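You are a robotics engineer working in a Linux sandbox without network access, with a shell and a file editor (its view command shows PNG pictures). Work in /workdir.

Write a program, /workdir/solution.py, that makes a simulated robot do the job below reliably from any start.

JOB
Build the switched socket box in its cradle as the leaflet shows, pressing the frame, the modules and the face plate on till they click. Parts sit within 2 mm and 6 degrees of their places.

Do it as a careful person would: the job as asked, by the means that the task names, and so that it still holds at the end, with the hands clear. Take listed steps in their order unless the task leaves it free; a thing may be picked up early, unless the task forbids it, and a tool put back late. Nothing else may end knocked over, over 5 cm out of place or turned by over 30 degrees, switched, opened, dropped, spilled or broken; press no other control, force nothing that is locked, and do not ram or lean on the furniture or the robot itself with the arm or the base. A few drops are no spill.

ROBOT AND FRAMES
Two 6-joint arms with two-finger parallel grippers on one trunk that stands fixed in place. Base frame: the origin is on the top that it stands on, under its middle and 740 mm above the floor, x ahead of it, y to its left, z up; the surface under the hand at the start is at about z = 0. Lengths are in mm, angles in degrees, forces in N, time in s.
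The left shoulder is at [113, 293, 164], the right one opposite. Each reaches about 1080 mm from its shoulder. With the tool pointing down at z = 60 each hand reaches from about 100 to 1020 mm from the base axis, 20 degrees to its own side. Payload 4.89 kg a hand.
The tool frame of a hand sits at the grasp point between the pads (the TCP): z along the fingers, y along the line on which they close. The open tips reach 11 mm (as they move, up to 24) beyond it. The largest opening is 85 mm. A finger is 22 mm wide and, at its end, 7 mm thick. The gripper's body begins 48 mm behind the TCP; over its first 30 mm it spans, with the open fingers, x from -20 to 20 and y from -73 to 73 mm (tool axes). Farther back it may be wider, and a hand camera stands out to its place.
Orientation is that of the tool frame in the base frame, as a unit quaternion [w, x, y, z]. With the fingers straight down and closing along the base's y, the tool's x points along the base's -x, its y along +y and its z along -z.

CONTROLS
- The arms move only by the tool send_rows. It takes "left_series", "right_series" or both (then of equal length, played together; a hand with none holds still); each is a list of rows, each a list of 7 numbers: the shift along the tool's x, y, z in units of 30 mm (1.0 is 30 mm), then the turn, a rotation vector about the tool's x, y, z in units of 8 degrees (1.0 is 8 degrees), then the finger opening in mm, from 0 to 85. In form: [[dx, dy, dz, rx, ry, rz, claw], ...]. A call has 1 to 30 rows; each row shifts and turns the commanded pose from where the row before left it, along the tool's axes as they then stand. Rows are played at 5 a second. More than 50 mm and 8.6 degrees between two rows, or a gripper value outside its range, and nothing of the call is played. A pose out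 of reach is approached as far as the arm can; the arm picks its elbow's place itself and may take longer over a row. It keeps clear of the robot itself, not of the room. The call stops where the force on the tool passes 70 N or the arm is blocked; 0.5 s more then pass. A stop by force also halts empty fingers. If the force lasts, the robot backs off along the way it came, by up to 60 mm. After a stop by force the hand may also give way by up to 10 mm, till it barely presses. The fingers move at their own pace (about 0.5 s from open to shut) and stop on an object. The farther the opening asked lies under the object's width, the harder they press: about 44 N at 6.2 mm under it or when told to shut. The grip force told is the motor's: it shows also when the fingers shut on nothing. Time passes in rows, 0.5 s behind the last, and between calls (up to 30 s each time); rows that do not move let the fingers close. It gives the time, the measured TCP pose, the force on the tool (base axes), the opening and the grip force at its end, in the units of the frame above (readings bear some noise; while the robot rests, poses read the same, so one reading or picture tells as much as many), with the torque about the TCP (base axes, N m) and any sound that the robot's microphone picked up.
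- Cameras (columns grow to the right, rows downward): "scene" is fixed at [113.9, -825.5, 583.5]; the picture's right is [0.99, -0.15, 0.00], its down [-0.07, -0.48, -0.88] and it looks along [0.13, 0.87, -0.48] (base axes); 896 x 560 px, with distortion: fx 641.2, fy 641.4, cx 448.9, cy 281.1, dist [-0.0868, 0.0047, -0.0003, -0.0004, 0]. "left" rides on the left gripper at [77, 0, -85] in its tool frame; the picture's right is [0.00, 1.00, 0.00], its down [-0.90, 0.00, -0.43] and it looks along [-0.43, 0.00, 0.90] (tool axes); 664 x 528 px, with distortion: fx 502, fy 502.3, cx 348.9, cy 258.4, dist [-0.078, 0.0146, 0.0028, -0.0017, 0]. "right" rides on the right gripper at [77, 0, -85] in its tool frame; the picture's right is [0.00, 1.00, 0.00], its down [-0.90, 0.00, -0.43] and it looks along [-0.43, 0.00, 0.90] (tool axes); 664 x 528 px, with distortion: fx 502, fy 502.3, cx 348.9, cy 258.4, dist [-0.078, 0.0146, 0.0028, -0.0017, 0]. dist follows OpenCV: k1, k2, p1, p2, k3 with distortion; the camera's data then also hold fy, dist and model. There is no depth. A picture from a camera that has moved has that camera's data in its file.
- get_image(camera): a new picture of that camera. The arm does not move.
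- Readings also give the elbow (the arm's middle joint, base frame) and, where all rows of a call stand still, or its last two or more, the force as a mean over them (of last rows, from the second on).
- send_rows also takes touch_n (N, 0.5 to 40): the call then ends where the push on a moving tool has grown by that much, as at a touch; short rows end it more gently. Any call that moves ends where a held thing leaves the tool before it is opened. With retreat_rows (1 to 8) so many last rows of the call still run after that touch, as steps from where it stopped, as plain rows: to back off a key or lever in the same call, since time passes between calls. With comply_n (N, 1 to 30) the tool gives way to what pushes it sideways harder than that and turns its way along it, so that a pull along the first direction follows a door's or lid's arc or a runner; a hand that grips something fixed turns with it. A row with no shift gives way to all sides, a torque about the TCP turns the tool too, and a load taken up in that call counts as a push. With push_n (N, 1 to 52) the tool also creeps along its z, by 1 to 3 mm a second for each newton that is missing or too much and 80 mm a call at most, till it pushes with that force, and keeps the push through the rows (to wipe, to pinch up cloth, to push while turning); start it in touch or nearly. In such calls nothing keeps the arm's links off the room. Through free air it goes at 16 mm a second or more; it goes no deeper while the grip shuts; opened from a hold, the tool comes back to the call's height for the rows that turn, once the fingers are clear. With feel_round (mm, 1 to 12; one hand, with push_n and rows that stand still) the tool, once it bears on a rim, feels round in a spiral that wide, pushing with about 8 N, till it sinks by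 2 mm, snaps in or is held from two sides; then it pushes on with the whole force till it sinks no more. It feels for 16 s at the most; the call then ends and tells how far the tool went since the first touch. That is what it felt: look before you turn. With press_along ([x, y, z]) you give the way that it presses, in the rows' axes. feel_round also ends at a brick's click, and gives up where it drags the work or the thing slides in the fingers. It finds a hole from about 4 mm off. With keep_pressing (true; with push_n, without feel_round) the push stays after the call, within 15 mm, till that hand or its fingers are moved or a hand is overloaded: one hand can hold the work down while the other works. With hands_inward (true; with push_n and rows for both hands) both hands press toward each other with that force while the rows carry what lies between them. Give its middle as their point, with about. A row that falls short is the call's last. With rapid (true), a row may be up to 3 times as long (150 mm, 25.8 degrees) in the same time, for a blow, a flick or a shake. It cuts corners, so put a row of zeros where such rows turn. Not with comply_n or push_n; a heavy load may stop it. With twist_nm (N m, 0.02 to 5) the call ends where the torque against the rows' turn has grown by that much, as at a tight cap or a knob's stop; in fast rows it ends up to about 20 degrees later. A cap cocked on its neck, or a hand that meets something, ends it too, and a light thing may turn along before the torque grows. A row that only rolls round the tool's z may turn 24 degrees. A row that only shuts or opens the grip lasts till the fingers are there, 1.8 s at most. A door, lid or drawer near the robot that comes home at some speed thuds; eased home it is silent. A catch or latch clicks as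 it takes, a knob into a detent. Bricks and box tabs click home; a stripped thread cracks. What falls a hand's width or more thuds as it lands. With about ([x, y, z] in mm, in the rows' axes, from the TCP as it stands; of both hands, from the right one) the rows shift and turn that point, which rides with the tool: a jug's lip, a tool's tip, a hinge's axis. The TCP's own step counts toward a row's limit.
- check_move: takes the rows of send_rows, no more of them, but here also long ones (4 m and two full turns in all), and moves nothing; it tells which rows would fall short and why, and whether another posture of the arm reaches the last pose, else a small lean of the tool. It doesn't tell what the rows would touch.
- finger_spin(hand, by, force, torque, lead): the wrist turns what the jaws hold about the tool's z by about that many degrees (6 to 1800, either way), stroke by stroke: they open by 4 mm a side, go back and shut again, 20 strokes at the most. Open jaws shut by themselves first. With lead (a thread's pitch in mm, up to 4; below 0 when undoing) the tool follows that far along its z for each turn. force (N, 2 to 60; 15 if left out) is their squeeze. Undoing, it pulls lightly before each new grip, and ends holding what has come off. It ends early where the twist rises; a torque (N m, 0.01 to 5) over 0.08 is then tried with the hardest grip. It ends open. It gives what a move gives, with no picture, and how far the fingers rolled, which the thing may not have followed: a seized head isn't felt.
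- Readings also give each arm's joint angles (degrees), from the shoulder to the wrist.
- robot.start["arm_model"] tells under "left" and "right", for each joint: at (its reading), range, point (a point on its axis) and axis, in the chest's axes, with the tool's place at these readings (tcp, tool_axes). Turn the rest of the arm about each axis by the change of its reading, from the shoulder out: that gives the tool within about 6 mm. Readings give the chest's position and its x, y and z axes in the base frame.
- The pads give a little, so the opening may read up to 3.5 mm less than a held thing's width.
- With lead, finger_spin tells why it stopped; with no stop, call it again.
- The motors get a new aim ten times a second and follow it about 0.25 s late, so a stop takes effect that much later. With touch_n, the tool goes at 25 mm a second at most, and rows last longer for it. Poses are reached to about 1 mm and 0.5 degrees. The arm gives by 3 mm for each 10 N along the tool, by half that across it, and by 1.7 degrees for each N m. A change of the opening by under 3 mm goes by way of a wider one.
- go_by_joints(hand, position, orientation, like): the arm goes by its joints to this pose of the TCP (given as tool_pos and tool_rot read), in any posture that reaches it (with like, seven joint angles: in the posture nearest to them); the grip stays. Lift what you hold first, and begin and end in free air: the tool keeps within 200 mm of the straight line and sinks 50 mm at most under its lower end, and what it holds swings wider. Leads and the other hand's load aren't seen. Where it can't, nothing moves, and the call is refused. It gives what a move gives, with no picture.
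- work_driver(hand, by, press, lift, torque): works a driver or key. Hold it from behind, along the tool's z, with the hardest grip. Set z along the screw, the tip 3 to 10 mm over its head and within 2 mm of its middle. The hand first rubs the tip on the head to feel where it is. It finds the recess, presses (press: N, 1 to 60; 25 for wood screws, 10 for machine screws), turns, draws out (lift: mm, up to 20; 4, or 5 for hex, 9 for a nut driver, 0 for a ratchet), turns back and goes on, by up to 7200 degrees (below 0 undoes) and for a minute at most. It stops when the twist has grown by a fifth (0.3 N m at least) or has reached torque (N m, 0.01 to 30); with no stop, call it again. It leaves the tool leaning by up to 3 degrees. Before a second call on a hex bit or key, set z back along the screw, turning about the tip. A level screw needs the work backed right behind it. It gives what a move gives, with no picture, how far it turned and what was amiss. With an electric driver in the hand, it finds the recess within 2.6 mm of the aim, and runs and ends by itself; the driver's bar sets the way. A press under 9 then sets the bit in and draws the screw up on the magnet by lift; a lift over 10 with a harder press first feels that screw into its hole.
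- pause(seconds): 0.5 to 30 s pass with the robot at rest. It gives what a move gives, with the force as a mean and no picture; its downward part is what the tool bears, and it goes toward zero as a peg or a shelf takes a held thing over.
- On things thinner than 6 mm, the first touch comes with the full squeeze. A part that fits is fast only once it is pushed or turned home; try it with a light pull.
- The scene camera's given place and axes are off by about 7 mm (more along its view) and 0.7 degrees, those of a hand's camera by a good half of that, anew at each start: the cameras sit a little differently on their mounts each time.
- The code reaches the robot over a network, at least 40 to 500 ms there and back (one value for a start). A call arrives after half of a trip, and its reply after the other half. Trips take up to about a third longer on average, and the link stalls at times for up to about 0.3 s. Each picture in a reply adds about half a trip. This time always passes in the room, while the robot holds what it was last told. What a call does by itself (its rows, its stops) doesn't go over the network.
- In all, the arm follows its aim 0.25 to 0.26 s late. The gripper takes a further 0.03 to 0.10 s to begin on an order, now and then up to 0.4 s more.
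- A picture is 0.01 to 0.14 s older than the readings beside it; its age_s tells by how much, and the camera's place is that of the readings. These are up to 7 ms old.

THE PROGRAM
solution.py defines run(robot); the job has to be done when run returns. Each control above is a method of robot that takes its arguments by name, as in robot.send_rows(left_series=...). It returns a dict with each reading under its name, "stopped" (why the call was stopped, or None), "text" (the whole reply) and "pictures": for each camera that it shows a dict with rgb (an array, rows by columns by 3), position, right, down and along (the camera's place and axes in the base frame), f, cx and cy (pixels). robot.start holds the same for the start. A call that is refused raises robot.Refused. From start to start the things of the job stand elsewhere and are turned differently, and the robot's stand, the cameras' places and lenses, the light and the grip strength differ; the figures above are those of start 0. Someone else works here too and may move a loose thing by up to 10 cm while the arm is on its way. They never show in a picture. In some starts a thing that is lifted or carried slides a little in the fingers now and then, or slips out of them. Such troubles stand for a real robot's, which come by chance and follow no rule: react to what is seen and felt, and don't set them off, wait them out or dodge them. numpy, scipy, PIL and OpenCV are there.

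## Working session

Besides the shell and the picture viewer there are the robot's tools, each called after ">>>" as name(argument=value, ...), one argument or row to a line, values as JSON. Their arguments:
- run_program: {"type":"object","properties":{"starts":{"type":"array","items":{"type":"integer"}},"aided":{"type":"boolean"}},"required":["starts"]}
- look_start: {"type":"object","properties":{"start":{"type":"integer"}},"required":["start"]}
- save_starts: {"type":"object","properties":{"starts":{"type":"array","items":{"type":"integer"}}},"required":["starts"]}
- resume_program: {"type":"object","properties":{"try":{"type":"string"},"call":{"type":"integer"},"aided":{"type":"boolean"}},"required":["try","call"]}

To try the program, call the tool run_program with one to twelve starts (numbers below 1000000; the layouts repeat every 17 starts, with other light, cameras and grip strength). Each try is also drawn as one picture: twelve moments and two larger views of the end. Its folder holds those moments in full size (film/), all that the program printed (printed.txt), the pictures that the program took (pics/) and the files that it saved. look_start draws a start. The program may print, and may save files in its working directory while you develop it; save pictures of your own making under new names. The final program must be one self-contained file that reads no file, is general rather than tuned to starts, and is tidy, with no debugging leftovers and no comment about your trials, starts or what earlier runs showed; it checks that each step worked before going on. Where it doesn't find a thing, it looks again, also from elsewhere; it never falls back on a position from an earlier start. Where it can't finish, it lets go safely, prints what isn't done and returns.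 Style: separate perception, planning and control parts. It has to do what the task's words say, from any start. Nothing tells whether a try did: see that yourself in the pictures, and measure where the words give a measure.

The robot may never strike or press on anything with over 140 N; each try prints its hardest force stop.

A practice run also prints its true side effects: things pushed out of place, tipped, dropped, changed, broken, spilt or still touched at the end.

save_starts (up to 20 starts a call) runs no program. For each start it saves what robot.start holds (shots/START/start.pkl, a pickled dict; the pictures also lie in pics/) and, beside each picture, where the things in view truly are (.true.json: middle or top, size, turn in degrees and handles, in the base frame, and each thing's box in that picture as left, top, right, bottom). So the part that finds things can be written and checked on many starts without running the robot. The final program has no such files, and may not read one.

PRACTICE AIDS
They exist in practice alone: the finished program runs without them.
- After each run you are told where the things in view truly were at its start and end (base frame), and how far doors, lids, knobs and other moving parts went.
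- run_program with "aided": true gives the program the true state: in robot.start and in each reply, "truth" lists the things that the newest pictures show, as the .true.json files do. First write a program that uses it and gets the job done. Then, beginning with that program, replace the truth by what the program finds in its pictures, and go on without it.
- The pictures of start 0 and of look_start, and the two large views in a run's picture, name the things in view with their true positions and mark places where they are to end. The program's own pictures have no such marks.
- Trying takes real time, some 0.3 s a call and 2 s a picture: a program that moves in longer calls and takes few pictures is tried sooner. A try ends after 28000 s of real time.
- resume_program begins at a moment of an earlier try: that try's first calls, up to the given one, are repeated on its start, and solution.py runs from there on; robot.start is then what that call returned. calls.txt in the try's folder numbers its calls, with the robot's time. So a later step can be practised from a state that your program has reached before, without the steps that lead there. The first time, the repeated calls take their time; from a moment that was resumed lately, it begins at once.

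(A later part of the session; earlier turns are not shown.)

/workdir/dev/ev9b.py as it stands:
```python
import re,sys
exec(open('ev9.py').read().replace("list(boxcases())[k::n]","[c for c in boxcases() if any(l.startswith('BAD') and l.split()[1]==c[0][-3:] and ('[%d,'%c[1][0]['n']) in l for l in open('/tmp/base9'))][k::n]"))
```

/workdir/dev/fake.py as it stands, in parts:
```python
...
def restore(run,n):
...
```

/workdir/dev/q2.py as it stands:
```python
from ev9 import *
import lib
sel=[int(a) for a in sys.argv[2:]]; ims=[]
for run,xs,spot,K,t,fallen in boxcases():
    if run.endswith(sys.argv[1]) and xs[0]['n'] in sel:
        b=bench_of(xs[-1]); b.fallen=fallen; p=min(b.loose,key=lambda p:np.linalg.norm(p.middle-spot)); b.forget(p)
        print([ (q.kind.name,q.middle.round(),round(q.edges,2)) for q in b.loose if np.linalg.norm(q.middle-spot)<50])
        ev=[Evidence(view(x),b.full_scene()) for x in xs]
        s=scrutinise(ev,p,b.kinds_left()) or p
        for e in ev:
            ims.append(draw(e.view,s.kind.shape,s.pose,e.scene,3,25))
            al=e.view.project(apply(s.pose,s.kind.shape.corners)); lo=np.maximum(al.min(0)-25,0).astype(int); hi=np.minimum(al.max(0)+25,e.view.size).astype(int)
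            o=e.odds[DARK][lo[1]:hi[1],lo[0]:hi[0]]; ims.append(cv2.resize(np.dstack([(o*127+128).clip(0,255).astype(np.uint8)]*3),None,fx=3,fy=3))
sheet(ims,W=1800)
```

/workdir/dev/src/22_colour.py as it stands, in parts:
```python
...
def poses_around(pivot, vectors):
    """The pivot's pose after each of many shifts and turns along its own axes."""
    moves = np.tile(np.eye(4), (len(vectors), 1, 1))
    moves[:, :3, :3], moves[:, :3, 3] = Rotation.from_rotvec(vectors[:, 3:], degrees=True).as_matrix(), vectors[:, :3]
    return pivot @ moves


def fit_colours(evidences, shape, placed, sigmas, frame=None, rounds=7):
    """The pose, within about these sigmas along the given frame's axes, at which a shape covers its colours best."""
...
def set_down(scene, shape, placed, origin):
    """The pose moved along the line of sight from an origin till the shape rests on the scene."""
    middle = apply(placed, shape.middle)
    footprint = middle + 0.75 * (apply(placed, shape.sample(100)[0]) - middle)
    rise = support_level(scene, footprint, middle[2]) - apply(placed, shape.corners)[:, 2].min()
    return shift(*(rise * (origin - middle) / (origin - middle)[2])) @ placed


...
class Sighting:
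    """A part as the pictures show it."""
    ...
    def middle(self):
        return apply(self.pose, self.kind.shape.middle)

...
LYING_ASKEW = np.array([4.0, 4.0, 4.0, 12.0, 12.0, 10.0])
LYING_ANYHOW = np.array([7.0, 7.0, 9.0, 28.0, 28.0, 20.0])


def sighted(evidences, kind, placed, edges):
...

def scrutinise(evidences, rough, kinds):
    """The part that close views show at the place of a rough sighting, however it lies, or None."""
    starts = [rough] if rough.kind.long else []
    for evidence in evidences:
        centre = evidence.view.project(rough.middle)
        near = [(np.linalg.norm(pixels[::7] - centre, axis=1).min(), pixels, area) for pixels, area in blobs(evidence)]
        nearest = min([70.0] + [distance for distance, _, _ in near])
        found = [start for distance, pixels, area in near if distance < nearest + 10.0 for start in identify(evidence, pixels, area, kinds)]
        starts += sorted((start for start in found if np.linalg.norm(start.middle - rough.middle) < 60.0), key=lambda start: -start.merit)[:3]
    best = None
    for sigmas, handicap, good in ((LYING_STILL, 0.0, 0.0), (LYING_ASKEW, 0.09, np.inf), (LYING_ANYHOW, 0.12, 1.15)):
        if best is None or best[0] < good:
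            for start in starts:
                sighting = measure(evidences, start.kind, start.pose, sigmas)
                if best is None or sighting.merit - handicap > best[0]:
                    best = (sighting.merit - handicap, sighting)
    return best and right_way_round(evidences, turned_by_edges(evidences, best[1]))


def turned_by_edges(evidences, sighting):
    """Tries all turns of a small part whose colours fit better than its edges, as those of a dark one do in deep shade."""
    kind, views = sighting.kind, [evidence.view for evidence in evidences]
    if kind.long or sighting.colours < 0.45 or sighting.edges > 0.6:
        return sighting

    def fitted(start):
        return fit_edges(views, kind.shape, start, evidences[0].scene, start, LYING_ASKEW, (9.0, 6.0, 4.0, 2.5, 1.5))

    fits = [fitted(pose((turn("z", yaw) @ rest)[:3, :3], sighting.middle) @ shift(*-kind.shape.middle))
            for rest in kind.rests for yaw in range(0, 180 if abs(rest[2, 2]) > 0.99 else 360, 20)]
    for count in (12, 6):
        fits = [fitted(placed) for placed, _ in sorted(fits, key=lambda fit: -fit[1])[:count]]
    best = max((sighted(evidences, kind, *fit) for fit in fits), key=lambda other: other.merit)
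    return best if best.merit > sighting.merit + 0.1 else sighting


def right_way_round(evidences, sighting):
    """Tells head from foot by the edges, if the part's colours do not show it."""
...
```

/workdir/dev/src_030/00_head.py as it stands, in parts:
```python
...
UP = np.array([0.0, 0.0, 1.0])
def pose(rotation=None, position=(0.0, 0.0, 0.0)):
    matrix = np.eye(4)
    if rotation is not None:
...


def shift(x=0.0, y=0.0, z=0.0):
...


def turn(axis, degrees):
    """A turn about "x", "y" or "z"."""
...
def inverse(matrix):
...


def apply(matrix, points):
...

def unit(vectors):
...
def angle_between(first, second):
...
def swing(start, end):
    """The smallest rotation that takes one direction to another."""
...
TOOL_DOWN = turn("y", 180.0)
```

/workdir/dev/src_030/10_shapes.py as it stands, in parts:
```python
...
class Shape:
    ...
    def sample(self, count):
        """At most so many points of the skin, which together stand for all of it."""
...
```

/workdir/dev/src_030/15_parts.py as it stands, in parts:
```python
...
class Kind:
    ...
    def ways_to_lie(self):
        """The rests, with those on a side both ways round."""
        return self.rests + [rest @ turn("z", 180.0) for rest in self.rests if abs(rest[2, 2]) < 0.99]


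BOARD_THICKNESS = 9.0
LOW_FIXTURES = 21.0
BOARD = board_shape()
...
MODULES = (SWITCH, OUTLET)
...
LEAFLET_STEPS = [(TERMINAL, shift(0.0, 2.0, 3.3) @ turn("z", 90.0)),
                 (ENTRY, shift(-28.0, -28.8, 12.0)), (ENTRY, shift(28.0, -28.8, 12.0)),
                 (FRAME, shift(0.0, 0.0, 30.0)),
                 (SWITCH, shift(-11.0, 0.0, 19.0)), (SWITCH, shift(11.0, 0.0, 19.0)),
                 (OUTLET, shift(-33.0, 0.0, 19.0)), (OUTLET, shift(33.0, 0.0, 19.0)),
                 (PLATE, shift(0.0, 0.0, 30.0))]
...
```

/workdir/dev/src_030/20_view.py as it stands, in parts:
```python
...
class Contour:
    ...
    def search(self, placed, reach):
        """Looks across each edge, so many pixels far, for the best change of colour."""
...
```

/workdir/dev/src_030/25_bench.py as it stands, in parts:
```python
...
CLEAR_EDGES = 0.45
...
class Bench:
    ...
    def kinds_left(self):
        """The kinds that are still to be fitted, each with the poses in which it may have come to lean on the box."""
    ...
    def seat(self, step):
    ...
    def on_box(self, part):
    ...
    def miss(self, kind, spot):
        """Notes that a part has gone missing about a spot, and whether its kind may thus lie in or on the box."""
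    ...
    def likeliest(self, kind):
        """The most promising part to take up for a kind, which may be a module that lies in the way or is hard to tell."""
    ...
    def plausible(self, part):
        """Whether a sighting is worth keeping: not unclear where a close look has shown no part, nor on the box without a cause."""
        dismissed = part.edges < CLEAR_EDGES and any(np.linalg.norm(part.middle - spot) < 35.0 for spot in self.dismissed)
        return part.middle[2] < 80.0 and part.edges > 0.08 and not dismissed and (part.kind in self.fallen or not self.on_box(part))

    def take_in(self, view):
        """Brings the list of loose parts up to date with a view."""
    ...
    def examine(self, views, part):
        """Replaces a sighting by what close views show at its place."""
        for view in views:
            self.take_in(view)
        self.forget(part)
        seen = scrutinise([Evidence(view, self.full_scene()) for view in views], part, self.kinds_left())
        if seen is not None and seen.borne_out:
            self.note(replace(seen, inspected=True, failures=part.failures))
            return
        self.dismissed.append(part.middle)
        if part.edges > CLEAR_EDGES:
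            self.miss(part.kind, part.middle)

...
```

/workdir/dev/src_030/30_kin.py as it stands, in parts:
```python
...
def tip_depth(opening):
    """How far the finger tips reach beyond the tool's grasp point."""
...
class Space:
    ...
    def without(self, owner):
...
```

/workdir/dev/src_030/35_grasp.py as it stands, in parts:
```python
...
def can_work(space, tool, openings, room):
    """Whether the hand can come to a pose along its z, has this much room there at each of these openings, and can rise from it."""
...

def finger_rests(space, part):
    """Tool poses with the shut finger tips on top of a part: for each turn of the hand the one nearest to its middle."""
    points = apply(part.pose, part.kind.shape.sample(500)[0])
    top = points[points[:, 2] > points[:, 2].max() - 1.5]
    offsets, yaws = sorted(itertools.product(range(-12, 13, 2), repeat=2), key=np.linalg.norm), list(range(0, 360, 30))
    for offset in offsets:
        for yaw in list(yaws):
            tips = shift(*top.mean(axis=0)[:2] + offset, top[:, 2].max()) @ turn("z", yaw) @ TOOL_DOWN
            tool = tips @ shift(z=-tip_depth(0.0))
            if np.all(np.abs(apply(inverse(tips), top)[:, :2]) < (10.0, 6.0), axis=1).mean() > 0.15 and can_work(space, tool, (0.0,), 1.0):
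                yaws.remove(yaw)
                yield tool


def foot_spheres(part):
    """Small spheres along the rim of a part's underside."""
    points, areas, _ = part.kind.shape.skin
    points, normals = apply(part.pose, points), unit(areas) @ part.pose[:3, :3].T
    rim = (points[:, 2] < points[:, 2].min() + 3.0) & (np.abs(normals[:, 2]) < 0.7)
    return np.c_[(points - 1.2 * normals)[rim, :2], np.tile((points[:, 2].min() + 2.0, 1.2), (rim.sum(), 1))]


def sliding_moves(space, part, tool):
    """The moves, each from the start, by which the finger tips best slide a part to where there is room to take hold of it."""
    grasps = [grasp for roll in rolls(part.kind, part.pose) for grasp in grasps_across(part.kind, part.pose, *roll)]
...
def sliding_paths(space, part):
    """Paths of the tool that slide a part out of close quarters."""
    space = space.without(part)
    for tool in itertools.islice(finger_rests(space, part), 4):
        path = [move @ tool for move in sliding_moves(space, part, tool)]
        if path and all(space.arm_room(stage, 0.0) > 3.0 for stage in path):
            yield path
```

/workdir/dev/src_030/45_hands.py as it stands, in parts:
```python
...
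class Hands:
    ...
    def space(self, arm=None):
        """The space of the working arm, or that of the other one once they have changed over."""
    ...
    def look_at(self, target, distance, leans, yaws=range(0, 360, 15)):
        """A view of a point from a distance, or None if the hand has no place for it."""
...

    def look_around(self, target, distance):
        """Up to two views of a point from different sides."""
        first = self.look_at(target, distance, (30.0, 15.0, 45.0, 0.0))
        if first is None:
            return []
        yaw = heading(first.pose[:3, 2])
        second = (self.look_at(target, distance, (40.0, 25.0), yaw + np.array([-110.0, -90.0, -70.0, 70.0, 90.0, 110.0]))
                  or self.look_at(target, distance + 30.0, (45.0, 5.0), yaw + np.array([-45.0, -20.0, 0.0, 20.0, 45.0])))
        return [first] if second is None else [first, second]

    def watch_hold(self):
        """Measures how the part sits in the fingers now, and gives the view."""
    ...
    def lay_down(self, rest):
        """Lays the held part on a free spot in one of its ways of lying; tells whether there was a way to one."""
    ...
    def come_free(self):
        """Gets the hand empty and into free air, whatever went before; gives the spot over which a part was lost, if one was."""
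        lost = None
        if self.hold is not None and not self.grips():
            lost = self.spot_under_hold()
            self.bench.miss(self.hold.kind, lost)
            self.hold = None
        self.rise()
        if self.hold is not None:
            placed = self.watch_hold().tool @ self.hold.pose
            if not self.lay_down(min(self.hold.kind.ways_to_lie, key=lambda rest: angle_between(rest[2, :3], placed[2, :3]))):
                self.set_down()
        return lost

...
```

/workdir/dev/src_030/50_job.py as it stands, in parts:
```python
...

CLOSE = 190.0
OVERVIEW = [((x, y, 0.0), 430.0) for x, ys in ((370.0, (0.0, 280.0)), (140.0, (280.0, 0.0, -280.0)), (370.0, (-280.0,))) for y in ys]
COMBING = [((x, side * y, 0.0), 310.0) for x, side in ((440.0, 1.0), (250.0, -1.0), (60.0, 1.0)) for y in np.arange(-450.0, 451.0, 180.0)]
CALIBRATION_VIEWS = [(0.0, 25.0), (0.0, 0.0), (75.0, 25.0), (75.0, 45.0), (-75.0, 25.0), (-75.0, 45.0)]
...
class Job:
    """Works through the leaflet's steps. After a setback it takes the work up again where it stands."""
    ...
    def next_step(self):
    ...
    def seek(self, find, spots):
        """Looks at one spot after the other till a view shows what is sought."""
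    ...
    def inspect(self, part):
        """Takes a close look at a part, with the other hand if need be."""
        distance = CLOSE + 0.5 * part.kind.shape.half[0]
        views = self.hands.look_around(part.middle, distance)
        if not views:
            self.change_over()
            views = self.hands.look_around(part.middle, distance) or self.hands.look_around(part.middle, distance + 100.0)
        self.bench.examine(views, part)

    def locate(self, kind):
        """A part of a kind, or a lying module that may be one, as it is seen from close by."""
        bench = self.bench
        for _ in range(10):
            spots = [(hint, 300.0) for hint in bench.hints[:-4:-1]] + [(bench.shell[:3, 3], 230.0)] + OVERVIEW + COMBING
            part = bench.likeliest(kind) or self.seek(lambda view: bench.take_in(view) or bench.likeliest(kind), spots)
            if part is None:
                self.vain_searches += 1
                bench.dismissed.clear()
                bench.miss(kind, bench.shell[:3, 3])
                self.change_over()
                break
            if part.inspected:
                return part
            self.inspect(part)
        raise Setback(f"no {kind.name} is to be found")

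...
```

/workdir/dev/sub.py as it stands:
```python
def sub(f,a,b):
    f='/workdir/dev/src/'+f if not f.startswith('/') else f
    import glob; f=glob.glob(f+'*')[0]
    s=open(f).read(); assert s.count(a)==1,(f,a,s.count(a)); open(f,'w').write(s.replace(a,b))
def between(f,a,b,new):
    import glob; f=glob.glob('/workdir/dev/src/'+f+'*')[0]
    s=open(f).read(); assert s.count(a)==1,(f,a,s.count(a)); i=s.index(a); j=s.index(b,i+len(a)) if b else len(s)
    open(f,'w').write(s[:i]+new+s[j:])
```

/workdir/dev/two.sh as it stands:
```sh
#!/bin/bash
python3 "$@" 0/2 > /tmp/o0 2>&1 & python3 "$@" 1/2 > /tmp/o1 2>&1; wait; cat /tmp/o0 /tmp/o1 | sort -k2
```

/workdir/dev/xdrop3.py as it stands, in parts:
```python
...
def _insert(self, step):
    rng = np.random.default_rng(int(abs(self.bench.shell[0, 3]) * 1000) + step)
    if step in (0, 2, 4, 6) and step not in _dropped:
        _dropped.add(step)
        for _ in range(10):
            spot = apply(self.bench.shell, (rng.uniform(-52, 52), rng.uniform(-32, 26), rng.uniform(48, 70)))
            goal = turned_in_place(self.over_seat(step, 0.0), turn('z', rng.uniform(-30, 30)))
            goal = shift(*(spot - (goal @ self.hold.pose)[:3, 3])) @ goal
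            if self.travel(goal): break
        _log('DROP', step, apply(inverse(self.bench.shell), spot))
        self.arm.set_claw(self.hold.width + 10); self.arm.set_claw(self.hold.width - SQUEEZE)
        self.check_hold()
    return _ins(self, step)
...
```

View /tmp/a.png

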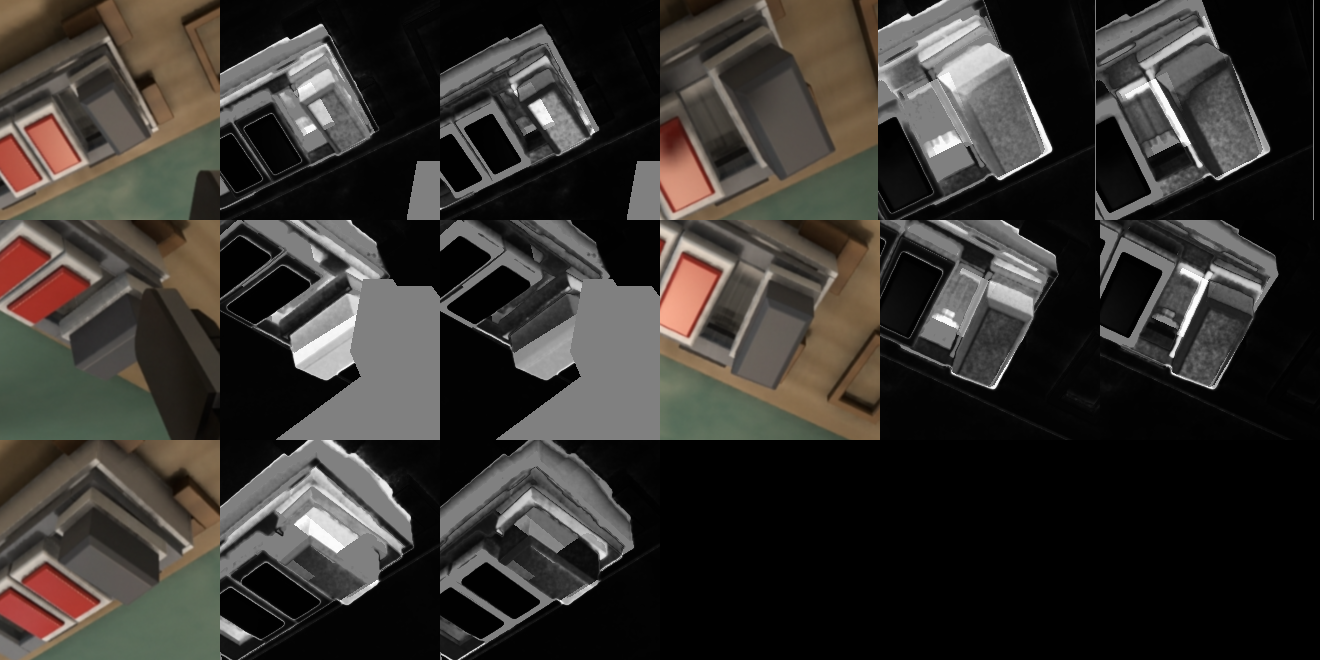

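```bash
cd /workdir/dev; python3 - <<'E'
from sub import *
between('22','''    fits = [fitted(pose((turn("z", yaw)''','''    best = max((sighted''','''    middle = apply(fit_colours(evidences, kind.shape, sighting.pose, LYING_ANYHOW), kind.shape.middle)
    fits = [fitted(pose((turn("z", yaw) @ rest)[:3, :3], middle) @ shift(*-kind.shape.middle))
            for rest in kind.rests for yaw in range(0, 180 if abs(rest[2, 2]) > 0.99 else 360, 20)]
    random = np.random.default_rng(0)
    for count in (12, 8, 6, 4):
        poses = [placed for placed, _ in sorted(fits, key=lambda fit: -fit[1])[:count]]
        shaken = [poses_around(placed @ shift(*kind.shape.middle), SHAKE * random.standard_normal((4, 6))) for placed in poses]
        fits = [fitted(start) for start in (*poses, *np.vstack(shaken) @ shift(*-kind.shape.middle))]
''')
sub('22','''LYING_ANYHOW = np.array([7.0, 7.0, 9.0, 28.0, 28.0, 20.0])
''','''LYING_ANYHOW = np.array([7.0, 7.0, 9.0, 28.0, 28.0, 20.0])
SHAKE = np.array([1.5, 1.5, 1.5, 15.0, 15.0, 15.0])
''')
E
time ./two.sh ev9b.py
```

```text
ok  419 [266, 269] ('rd entry', 110)  entry t110 c0.66 e0.80 s1.0 [-0.1 -0.2 -0.2] 20s
ok  419 [314, 317] ('rd entry', 110)  entry t109 c0.69 e0.78 s1.0 [-0.2 -0.1 -0.1] 20s
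ok  419 [320, 323] ('rd entry', 110)  entry t110 c0.60 e0.80 s1.0 [-0.  -0.1 -0.6] 19s
ok  419 [350, 353] ('rd entry', 110)  entry t108 c0.69 e0.75 s1.0 [ 0.1 -0.1 -0.6] 19s
ok  421 [214, 218] ('rd entry', 111)  entry t111 c0.55 e0.70 s1.0 [-0.1  0.4  0.9] 20s
ok  421 [260, 263] ('rd entry', 111)  entry t111 c0.53 e0.78 s1.0 [-0.2  0.4  0.7] 17s
ok  421 [275, 278] ('rd entry', 111)  entry t110 c0.50 e0.82 s1.0 [-0.3  0.5  0.4] 19s
ok  421 [296, 299] ('rd entry', 111)  entry t65 c0.51 e0.60 s1.0 [-1.1  2.  -0.8] 18s
ok  421 [305, 308] ('rd entry', 111)  entry t110 c0.51 e0.83 s1.0 [-0.2  0.2  0.3] 18s
ok  421 [314, 317] ('rd entry', 111)  entry t110 c0.50 e0.80 s1.0 [-0.2  0.2  0.6] 19s
ok  421 [362, 366] ('rd entry', 111)  entry t112 c0.62 e0.69 s1.0 [0.1 0.1 1.1] 20s
ok  421 [505, 508] ('rd entry', 111)  entry t109 c0.66 e0.78 s1.0 [-0.1 -0.2 -0.1] 20s
ok  421 [518, 521] ('rd entry', 93)  entry t93 c0.66 e0.85 s0.6 [-0.  -0.4 -0.1] 19s
ok  421 [568, 571] ('rd entry', 90)  entry t91 c0.75 e0.79 s0.8 [-0.2 -0.2 -0.6] 19s
ok  421 [592, 595] ('rd entry', 90)  entry t88 c0.78 e0.73 s0.9 [-0.4  0.6  0.4] 20s
ok  421 [628, 631] ('rd entry', 90)  entry t88 c0.77 e0.74 s0.9 [-0.   0.3  0.4] 19s
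ok  421 [649, 652] ('rd entry', 90)  entry t87 c0.77 e0.73 s1.0 [-0.3 -0.   0.1] 19s
ok  421 [664, 667] ('rd entry', 90)  entry t89 c0.76 e0.75 s0.9 [0.1 0.1 0.3] 19s
ok  421 [683, 686] ('rd entry', 90)  entry t88 c0.77 e0.74 s0.9 [-0.7  0.   0.1] 19s
ok  421 [695, 698] ('rd entry', 90)  entry t88 c0.77 e0.72 s0.9 [-0.5  0.1  0.2] 19s
ok  421 [716, 719] ('rd entry', 90)  entry t87 c0.79 e0.69 s0.9 [-0.4  0.1  0.6] 19s
ok  421 [728, 731] ('rd entry', 90)  entry t88 c0.79 e0.74 s0.9 [-0.3 -0.1  0.1] 18s
ok  421 [743, 746] ('rd entry', 90)  entry t89 c0.78 e0.78 s0.9 [-0.3 -0.4 -0. ] 19s
ok  421 [899, 902] ('rd entry', 90)  entry t88 c0.69 e0.68 s1.0 [-0.1  0.4  0.2] 18s
BAD 417 [256, 259] None  entry t5 c0.36 e0.84 s1.0  3s
BAD 418 [727, 730] None  entry t90 c0.26 e0.46 s0.6  5s
BAD 419 [278, 281] ('rd entry', 110) None  1s
BAD 421 [221, 224] ('rd entry', 111)  entry t75 c0.48 e0.44 s1.0 [ 3.4 -2.3  2.8] 18s
BAD 421 [227, 230] ('rd entry', 111)  entry t62 c0.55 e0.62 s1.0 [-2.  -1.5  4.5] 20s
BAD 421 [356, 359] ('rd entry', 111)  entry t59 c0.53 e0.39 s0.9 [-0.2 -1.7 -5.3] 19s
BAD 421 [534, 537] ('rd entry', 93)  entry t0 c0.34 e0.33 s0.9 [-2.1 34.5  4.5] 4s
BAD 422 [403, 406] ('t module', 1) None  1s
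BAD 425 [470, 473] ('t module', 180) None  2s
BAD 426 [386, 389] ('rd entry', 0)  entry t90 c0.13 e0.25 s1.0 [  8.2   2.3 -12.6] 4s
BAD 426 [401, 404] ('rd entry', 0)  entry t92 c0.31 e0.36 s1.0 [ 6.3  1.2 -8.8] 5s
real	4m53.065s
user	8m54.179s
sys	0m1.064s
```

```bash
cd /workdir/dev; python3 - <<'E'
from sub import *
sub('22','''    return best and right_way_round(evidences, turned_by_edges(evidences, best[1]))
''','''    if best is None:
        return None
    return right_way_round(evidences, turned_by_edges(evidences, best[1]) if shaded else best[1])
''')
sub('22','''def scrutinise(evidences, rough, kinds):
    """The part that close views show at the place of a rough sighting, however it lies, or None."""''','''def scrutinise(evidences, rough, kinds, shaded):
    """The part that close views show at the place of a rough sighting, which may be shaded, however it lies; or None."""''')
sub('22','''    return best if best.merit > sighting.merit + 0.1 else sighting
''','''    return best if best.edges > 0.55 and best.merit > sighting.merit + 0.1 else sighting
''')
sub('25','part, self.kinds_left())\n','part, self.kinds_left(), self.on_box(part))\n')
between('35','def finger_rests','def foot_spheres','''def finger_rests(space, part):
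    """Tool poses with the shut finger tips on a part's upper side: for each turn of the hand the one nearest to its middle."""
    points, areas, _ = part.kind.shape.sample(500)
    points = apply(part.pose, points)
    upper = unit(areas) @ part.pose[2, :3] > 0.5
    offsets, yaws = sorted(itertools.product(range(-12, 13, 2), repeat=2), key=np.linalg.norm), list(range(0, 360, 30))
    for offset in offsets:
        for yaw in list(yaws):
            tips = shift(*part.middle[:2] + offset) @ turn("z", yaw) @ TOOL_DOWN
            under = np.all(np.abs(apply(inverse(tips), points)[:, :2]) < (10.0, 6.0), axis=1)
            if under[upper].mean() > 0.15:
                tool = shift(z=points[under, 2].max()) @ tips @ shift(z=-tip_depth(0.0))
                if can_work(space, tool, (0.0,), 1.0):
                    yaws.remove(yaw)
                    yield tool


def levelled(part):
    """A part as it will lie once it has been pressed flat."""
    rest = part.kind.nearest_rest(part.pose)
    return replace(part, pose=shift(*part.middle) @ swing(part.pose[:3, :3] @ rest[2, :3], UP) @ shift(*-part.middle) @ part.pose)


''')
sub('35','sliding_moves(space, part, tool)]','sliding_moves(space, levelled(part), tool)]')
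sub('15','''        return self.rests + [rest @ turn("z", 180.0) for rest in self.rests if abs(rest[2, 2]) < 0.99]
''','''        return self.rests + [rest @ turn("z", 180.0) for rest in self.rests if abs(rest[2, 2]) < 0.99]

    def nearest_rest(self, placed):
        return min(self.ways_to_lie, key=lambda rest: angle_between(rest[2, :3], placed[2, :3]))
''')
sub('45','''            placed = self.watch_hold().tool @ self.hold.pose
            if not self.lay_down(min(self.hold.kind.ways_to_lie, key=lambda rest: angle_between(rest[2, :3], placed[2, :3]))):
                self.set_down()
''','''            placed = self.watch_hold().tool @ self.hold.pose
            if not self.lay_down(self.hold.kind.nearest_rest(placed)):
                self.set_down()
''')
E
sed -i 's/p,b.kinds_left())/p,b.kinds_left(),b.on_box(p))/' ev8.py ev9.py q2.py
grep -n "def swing" -A8 src/00_head.py
cat > q4.py <<'E'
from fake import *
for run,n in (('031_start419',272),('031_start421',505),('031_start421',534),('031_start421',614)):
    r,j,R=restore(run,n); b=j.bench; h=j.hands
    t=[t for t in R[n]['truth'] if 'entry' in t['name'] and t['tilt']>20][0]
    p=min(b.loose,key=lambda p:np.linalg.norm(p.middle-t['centre'])); print(run,n,p.middle,p.tilt,levelled(p).tilt,[(q.middle.round(),round(q.edges,2)) for q in b.loose if b.on_box(q) and q is not p])
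    for clean in (0,1):
      if clean: b.loose=[q for q in b.loose if q is p or not b.on_box(q)]
      for arm in (h.arm,h.other):
        t0=time.time(); sp=h.space(arm); fr=list(finger_rests(sp.without(p),p)); path=next(sliding_paths(sp,p),None)
        print(clean,arm.side,len(fr),path and (len(path),apply(inverse(b.shell),apply(path[-1]@inverse(path[0]),p.middle)).round(),(apply(path[0],(0,0,tip_depth(0)))-p.middle).round()),'%.0fs'%(time.time()-t0))
E
python3 q4.py; grep -n "def bench_blocks" -A28 src/30_kin.py
```

```text
92:def swing(start, end):
93-    """The smallest rotation that takes one direction to another."""
94-    axis = unit(np.cross(start, end))
95-    return twist(np.r_[0.0, 0.0, 0.0, axis * angle_between(start, end)])
96-
97-
98-def turned_in_place(matrix, rotation):
99-    return pose(rotation[:3, :3] @ matrix[:3, :3], matrix[:3, 3])
100-
031_start419 272 [252.56  56.    26.31] 114.67247989152894 90.00000000000001 [(array([256., -29.,  22.]), 0.53)]
0 right 11 (6, array([-32.,   3.,  17.]), array([ 0.,  0., 12.])) 2s
0 left 12 (6, array([-32.,   3.,  17.]), array([ 0.,  0., 12.])) 2s
1 right 11 (6, array([-32.,   3.,  17.]), array([ 0.,  0., 12.])) 2s
1 left 12 (6, array([-32.,   3.,  17.]), array([ 0.,  0., 12.])) 2s
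031_start421 505 [270.05 -49.54  24.94] 116.9117509688662 90.00000000000001 []
0 left 12 (6, array([-28.,  -7.,  16.]), array([ 0.,  0., 12.])) 5s
0 right 12 (6, array([-28.,  -7.,  16.]), array([ 0.,  0., 12.])) 7s
1 left 12 (6, array([-28.,  -7.,  16.]), array([ 0.,  0., 12.])) 5s
1 right 12 (6, array([-28.,  -7.,  16.]), array([ 0.,  0., 12.])) 8s
031_start421 534 [268.18 -55.13  16.89] 90.078869138913 90.00000000000209 [(array([266., -27.,  21.]), 0.46)]
0 left 0 None 4s
0 right 0 None 4s
1 left 12 (10, array([-30.,  -6.,   8.]), array([ 4., 10.,  4.])) 4s
1 right 12 (10, array([-30.,  -6.,   8.]), array([ 4., 10.,  4.])) 4s
031_start421 614 [272.77 -45.75  16.14] 87.19673225524593 89.99999999999993 []
0 left 12 (3, array([-29.,  -9.,   7.]), array([0., 2., 5.])) 1s
0 right 12 (3, array([-29.,  -9.,   7.]), array([0., 2., 5.])) 1s
1 left 12 (3, array([-29.,  -9.,   7.]), array([0., 2., 5.])) 1s
1 right 12 (3, array([-29.,  -9.,   7.]), array([0., 2., 5.])) 1s
147:def bench_blocks(bench):
148-    """The obstacles on the bench. What lies behind the leaflet, or far out before it is found, counts as a wall."""
149-    if bench.leaflet is None:
150-        blocks = [Block(shift(1100.0), np.array([500.0, 2000.0, 2000.0])), Block(shift(880.0), np.array([500.0, 2000.0, 270.0]))]
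151-    else:
152-        blocks = [Block(shift(apply(bench.leaflet, (190.0, 0.0, 0.0))[0] + 500.0), np.array([500.0, 2000.0, 2000.0])),
153-                  Block(bench.leaflet @ turn("y", 29.0) @ shift(56.0, 0.0, 152.0), np.array([60.0, 222.0, 160.0]))]
154-    for shape, placed in ((BOARD, bench.board), (bench.box, bench.shell)):
155-        blocks += [] if placed is None else blocks_of(shape, placed)
156-    for step in bench.begun - bench.done:
157-        kind = LEAFLET_STEPS[step][0]
158-        blocks.append(Block(bench.seat(step) @ shift(*kind.shape.middle), kind.shape.half + kind.lead_in * UP))
159-    parts = [part for part in bench.loose if part.edges > CLEAR_EDGES or not bench.on_box(part)]
160-    return blocks + [block for part in parts for block in blocks_of(part.kind.shape, part.pose, part)]
161-
162-
163-class Space:
164-    """What one arm has to keep clear of: the table, blocks on it, the trunk and the other arm."""
165-
166-    def __init__(self, kinematics, blocks, robot_spheres, leeway=0.0):
167-        self.kinematics, self.blocks, self.robot_spheres, self.leeway = kinematics, blocks, robot_spheres, leeway
168-        self.frames = np.array([inverse(block.pose) for block in blocks]).reshape(-1, 4, 4)
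169-        self.halves = np.array([block.half for block in blocks]).reshape(-1, 3)
170-
171-    def without(self, owner):
172-        return Space(self.kinematics, [block for block in self.blocks if block.owner is not owner], self.robot_spheres)
173-
174-    def eased(self):
175-        """The same space with hardly a margin to the robot itself."""
```

```bash
cd /workdir/dev; cat mkres.py | cut -c1-260; cat build.py; grep -n "def viewpoints" -A26 src/30_kin.py
```

```text
# mkres.py RUN VIEW -> xres.py : makes Job start from the state logged at that picture
from rv import *
import base64
run,n=sys.argv[1],int(sys.argv[2]); x=loadrun(run)[n]; start=int(run.split('start')[1])%17
s=pickle.load(open('/workdir/shots/%d/start.pkl'%start,'rb'))
pics={k:{q:v for q,v in p.items() if q!='rgb'} for k,p in s['pictures'].items()}
st=dict(x=dict(x,truth=None),model=s['arm_model'],pics=pics,tools={k:(s[k+'_tool_pos'],s[k+'_tool_rot']) for k in ('left','right')})
open('xres.py','w').write('''

# ---- practice: takes up the state of an earlier try
import base64, pickle
_ST = pickle.loads(base64.b64decode(%r))
_jinit = Job.__init__
def _resumed(self, robot):
    robot.start = dict(robot.start, arm_model=_ST['model'], pictures=_ST['pics']); robot.start.setdefault('chest position', [0, 0, 164.1])
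    _jinit(self, robot); x, h, b = _ST['x'], self.hands, self.bench
    for a in (h.arm, h.other):
        p, (w, i, j, k) = _ST['tools'][a.side]; a.mount = inverse(pose(Rotation.from_quat((i, j, k, w)).as_matrix(), p)) @ stated_pose(_ST['pics'][a.side])
    if h.arm.side != x['side']: h.arm, h.other = h.other, h.arm
    h.arm.mount, h.arm.calibrated, self.started = x['mount'], True, True
    kinds = {k.name: k for k, _ in LEAFLET_STEPS}
    b.shell, b.leaflet, b.done, b.board_turn, b.located = x['shell'], x['leaflet'], set(x['done']), np.eye(4), True
    b.loose = [Sighting(kinds[l[0]], *l[1:]) for l in x['loose']]
Job.__init__ = _resumed
'''%base64.b64encode(pickle.dumps(st)))
import glob,sys,os
d=os.path.dirname(os.path.abspath(__file__))
s=''.join(open(f).read() for f in sorted(glob.glob(d+'/src/*.py')))
if 'clean' not in sys.argv: s+=open(d+'/debug.py').read()
for a in sys.argv[1:]:
    if a.endswith('.py'): s+=open(d+'/'+a).read()
open(d+'/../solution.py','w').write(s); compile(s,'solution.py','exec'); print(len(s.splitlines()),'lines')
279:def viewpoints(space, scene, target, distance, leans, mount, near, yaws):
280-    """Free tool poses that show a spot as well as from above, by the order of the leans and then by the wrist's way from a pose."""
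281-    here, points = space.kinematics.joints(near), target + box(5.0, 5.0, 0.0)
282-    from_above = in_sight(scene, target + 80.0 * UP, points, 1.0)
283-    for lean in leans:
284-        tools = [viewpoint(target, distance, yaw, lean, mount) for yaw in yaws]
285-        angles = [space.kinematics.joints(tool) for tool in tools]
286-        ways = [np.inf if end is None else np.abs(end - (end if here is None else here)).sum() for end in angles]
287-        for tool in (tools[i] for i in np.argsort(ways)):
288-            origin = (tool @ mount)[:3, 3]
289-            if space.allows(tool, 85.0, margin=9.0) and in_sight(scene, origin, points, 45.0) and in_sight(scene, origin, points, 1.0) >= from_above:
290-                yield tool
```

```bash
cd /workdir/dev; python3 - <<'E'
from sub import *
sub('30','if part.edges > CLEAR_EDGES or not bench.on_box(part)]','if part.merit > 1.1 or not bench.on_box(part)]')
sub('25','''        """Whether a sighting is worth keeping: not unclear where a close look has shown no part, nor on the box without a cause."""
        dismissed = part.edges < CLEAR_EDGES and any(np.linalg.norm(part.middle - spot) < 35.0 for spot in self.dismissed)
        return part.middle[2] < 80.0 and part.edges > 0.08 and not dismissed and (part.kind in self.fallen or not self.on_box(part))
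''','''        """Whether a sighting is worth keeping: not unclear where a close look has shown no part, nor on the box without a cause."""
        dismissed = part.edges < CLEAR_EDGES and any(np.linalg.norm(part.middle - spot) < 35.0 for spot in self.dismissed)
        unfounded = self.on_box(part) and not (part.kind in self.fallen and part.share > 0.4)
        return part.middle[2] < 80.0 and part.edges > 0.08 and not (dismissed or unfounded)
''')
sub('45','''    def look_around(self, target, distance):
        """Up to two views of a point from different sides."""
        first = self.look_at(target, distance, (30.0, 15.0, 45.0, 0.0))
''','''    def look_around(self, target, distance, slant=0.0):
        """Up to two views of a point from different sides, by so much flatter than usual."""
        first = self.look_at(target, distance, slant + np.array([30.0, 15.0, 45.0, 0.0]))
''')
sub('45','''self.look_at(target, distance, (40.0, 25.0), yaw''','''self.look_at(target, distance, (40.0 + slant, 25.0 + slant), yaw''')
sub('50','''        views = self.hands.look_around(part.middle, distance)
        if not views:''','''        perched = self.bench.on_box(part) and part.kind in MODULES
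        views = self.hands.look_around(part.middle, distance, SLANT * perched)
        if not views:''')
sub('50','''    def locate(self, kind):''','''    def search(self, kind):
        """Looks for a part of a kind where one was lost, in and on the box, and then all over the table."""
        bench = self.bench

        def find(view):
            bench.take_in(view)
            return bench.likeliest(kind)

        part = self.seek(find, [(hint, 300.0) for hint in bench.hints[:-4:-1]] + [(bench.shell[:3, 3], 230.0)])
        if part is None and kind in bench.fallen:
            for view in self.hands.look_around(bench.shell[:3, 3] + 45.0 * UP, 220.0, SLANT):
                part = find(view)
        return part or self.seek(find, OVERVIEW + COMBING)

    def locate(self, kind):''')
sub('50','''            spots = [(hint, 300.0) for hint in bench.hints[:-4:-1]] + [(bench.shell[:3, 3], 230.0)] + OVERVIEW + COMBING
            part = bench.likeliest(kind) or self.seek(lambda view: bench.take_in(view) or bench.likeliest(kind), spots)
''','''            part = bench.likeliest(kind) or self.search(kind)
''')
sub('50','''CLOSE = 190.0
''','''CLOSE = 190.0
SLANT = 20.0        # seen so much flatter, what lies on the box stands out against the table
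''')
sub('/workdir/dev/mkres.py',"    b.loose = [Sighting(kinds[l[0]], *l[1:]) for l in x['loose']]\n","    b.loose = [Sighting(kinds[l[0]], *l[1:]) for l in x['loose']]\n    step = self.next_step(); b.miss(LEAFLET_STEPS[step][0], b.seat(step)[:3, 3]); b.begun.add(step); self.inside_checked = step > 3\n")
E
python3 mkres.py 031_start425 461 && python3 build.py xres.py
```

```text
2490 lines
```

>>> resume_program(
  try="031_start425",
  call=461,
  aided=true,
)

```text
start 425: the program ran to its end; ended at 1044 s after 152 calls; force stops 0; side effects: none; picture: runs/033_start425/film.png
truly, at the start (base frame, mm): green terminal block middle [108.0, 264.0, 8.0], turned -95.0 degrees; black cord entry middle [322.0, 173.0, 18.0], turned -129.0 degrees; black cord entry middle [453.0, 136.0, 9.0], turned -30.0 degrees; grey mounting frame middle [355.0, 265.0, 23.0], turned -90.0 degrees; outlet module middle [141.0, 143.0, 14.0], turned -153.0 degrees; red switch module middle [359.0, -88.0, 24.0], turned -9.0 degrees; red switch module middle [187.0, 182.0, 10.0], turned -56.0 degrees; outlet module middle [424.0, -44.0, 23.0], turned 52.0 degrees; face plate middle [313.0, -287.0, 8.0], turned 7.0 degrees; socket leaflet middle [600.0, 70.0, 133.0], turned -86.0 degrees; red connector middle [540.0, 530.0, 7.0], turned -179.0 degrees; red lead middle [387.0, 551.0, 3.0]; red lead plug middle [543.0, 570.0, 8.0], turned -178.0 degrees; yellow connector middle [520.0, 605.0, 7.0], turned 172.0 degrees; socket work board middle [330.0, 75.0, 10.0], turned -90.0 degrees; yellow lead plug middle [523.0, 645.0, 8.0], turned 180.0 degrees
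truly, at the end (base frame, mm): black cord entry middle [258.0, 100.0, 30.0], turned -90.0 degrees; black cord entry middle [258.0, 44.0, 30.0], turned 91.0 degrees; grey mounting frame middle [287.0, 72.0, 43.0], turned -89.0 degrees; outlet module middle [287.0, 39.0, 42.0], turned 90.0 degrees; red switch module middle [287.0, 83.0, 43.0], turned -90.0 degrees; red switch module middle [287.0, 61.0, 43.0], turned -90.0 degrees; outlet module middle [287.0, 105.0, 42.0], turned 90.0 degrees; face plate middle [287.0, 72.0, 47.0], turned 91.0 degrees; socket back shell middle [287.0, 72.0, 27.0], turned -90.0 degrees; socket work board middle [331.0, 72.0, 10.0], turned -90.0 degrees
Setback: the outlet is not in its place.
The socket box is built.
```

```bash
cd /workdir/dev; ./L 033_start425 0 70 | head -30 | cut -c1-150; python3 mkres.py 031_start419 257 && python3 build.py xres.py
```

```text
 0 0 secure 6
 6 789 shell V6 q0.65 P[286.5 72.5 9.1] z[ 0. -0. 1.] h-89.3
 6 789 state 6 [V3 V6] ASTRAY <outlet [285. 103. 41.] t2 c-0.68 e0.28 s0.8> <outlet [285. 103. 54.] t26 c-0.50 e0.16 s1.0> [-0.6 3.9 13.7 23.4 12.2 -0
 6 789 SETBACK Setback('the outlet is not in its place')
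 6 789 fetch 6
 6 789 inspect <outlet [426. -46. 23.] t0 c0.82 e0.94 s0.9>
 12 798 examined [V9 V12] <outlet [425. -46. 23.] t0 c0.86 e0.76 s1.0 I>h52.6 T[ 0.1 -0.1 -0.1] yaw52 tilt0
 12 798 pick <outlet [425. -46. 23.] t0 c0.86 e0.76 s1.0 I> G(w40 g54 a0 [ 2. -0. 43.])
 16 805 part V16 True [<outlet [426. -46. 23.] t1 c0.92 e0.84 s1.0>] h52.4 T[ 0.6 -0.1 0.3] yaw52 tilt0
 20 811 hold V20 q0.83/0.85 in tool [ 2.2 -0.1 28.4] pitch1.1 h-127.3 T[-0.1 -0.5 0.9] yaw52 tilt0
 20 811 picked True right 40.1
 20 811 insert 6
 23 816 hold V23 q0.71/0.71 in tool [ 2.2 -0.1 28.4] pitch1.2 h-89.3 T[-0.3 0.2 1.3] yaw90 tilt1
 23 816 shell V23 q0.65 P[287. 72.7 9.2] h-89.6
 25 819 hold V25 q0.65/0.64 in tool [ 2.2 -0.1 28.4] pitch1.2 h-89.3 T[-0.4 0.1 0.8] yaw90 tilt1
 25 819 shell V25 q0.62 P[286.9 72.7 9.1] h-89.6
 26 821 lined [ 0.1 -0.4 21.4 -0.2 -0.4 -0.2]
 27 824 ! row 7 (right) [] [286.3, 109.1, 81.3] [0.1, -0.7, -1.3] 40.1
 28 827 ! row 13 (right) ['heard: snap'] [286.8, 109.2, 71.1] [-0.9, -1.0, 0.2] 40.1
 28 827 let_go 8.0
 30 831 inserted True
 30 831 fetch 7
 30 831 inspect <outlet [ 528. -374. 13.] t0 c0.45 e0.35 s0.8>
 36 840 examined [V33 V36]
 36 840 inspect <outlet [ 519. -462. 13.] t0 c0.60 e0.15 s0.9>
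 42 848 examined [V39 V42]
 51 863 sought None
 57 870 inspect <outlet [290. 28. 60.] t179 c0.33 e0.47 s1.0>
 63 878 examined [V60 V63] <outlet [292. 27. 58.] t177 c0.13 e0.50 s1.0 I>h96.4 T[ 0.8 -0.9 -1.6] yaw95 tilt180
 63 878 pick <outlet [292. 27. 58.] t177 c0.13 e0.50 s1.0 I> G(w34 g48 a0 [19. 0. -8.] rest[1. 0. 0.])
2490 lines
```

```bash
cd /workdir/dev; sed -e 's/step in (0, 2, 4, 6)/step in (1, 2)/' -e 's/(rng.uniform(-52, 52), rng.uniform(-32, 26), rng.uniform(48, 70))/(rng.uniform(-42, 42), rng.uniform(-24, 18), rng.uniform(44, 56))/' xdrop3.py > xdrop4.py; cat >> xdrop4.py <<'E'
_ns = Job.next_step
Job.next_step = lambda self: None if _ns(self) == 3 else _ns(self)
E
python3 build.py xdrop4.py; rm -rf /workdir/runs/02[89]*/pics
```

```text
2492 lines
```

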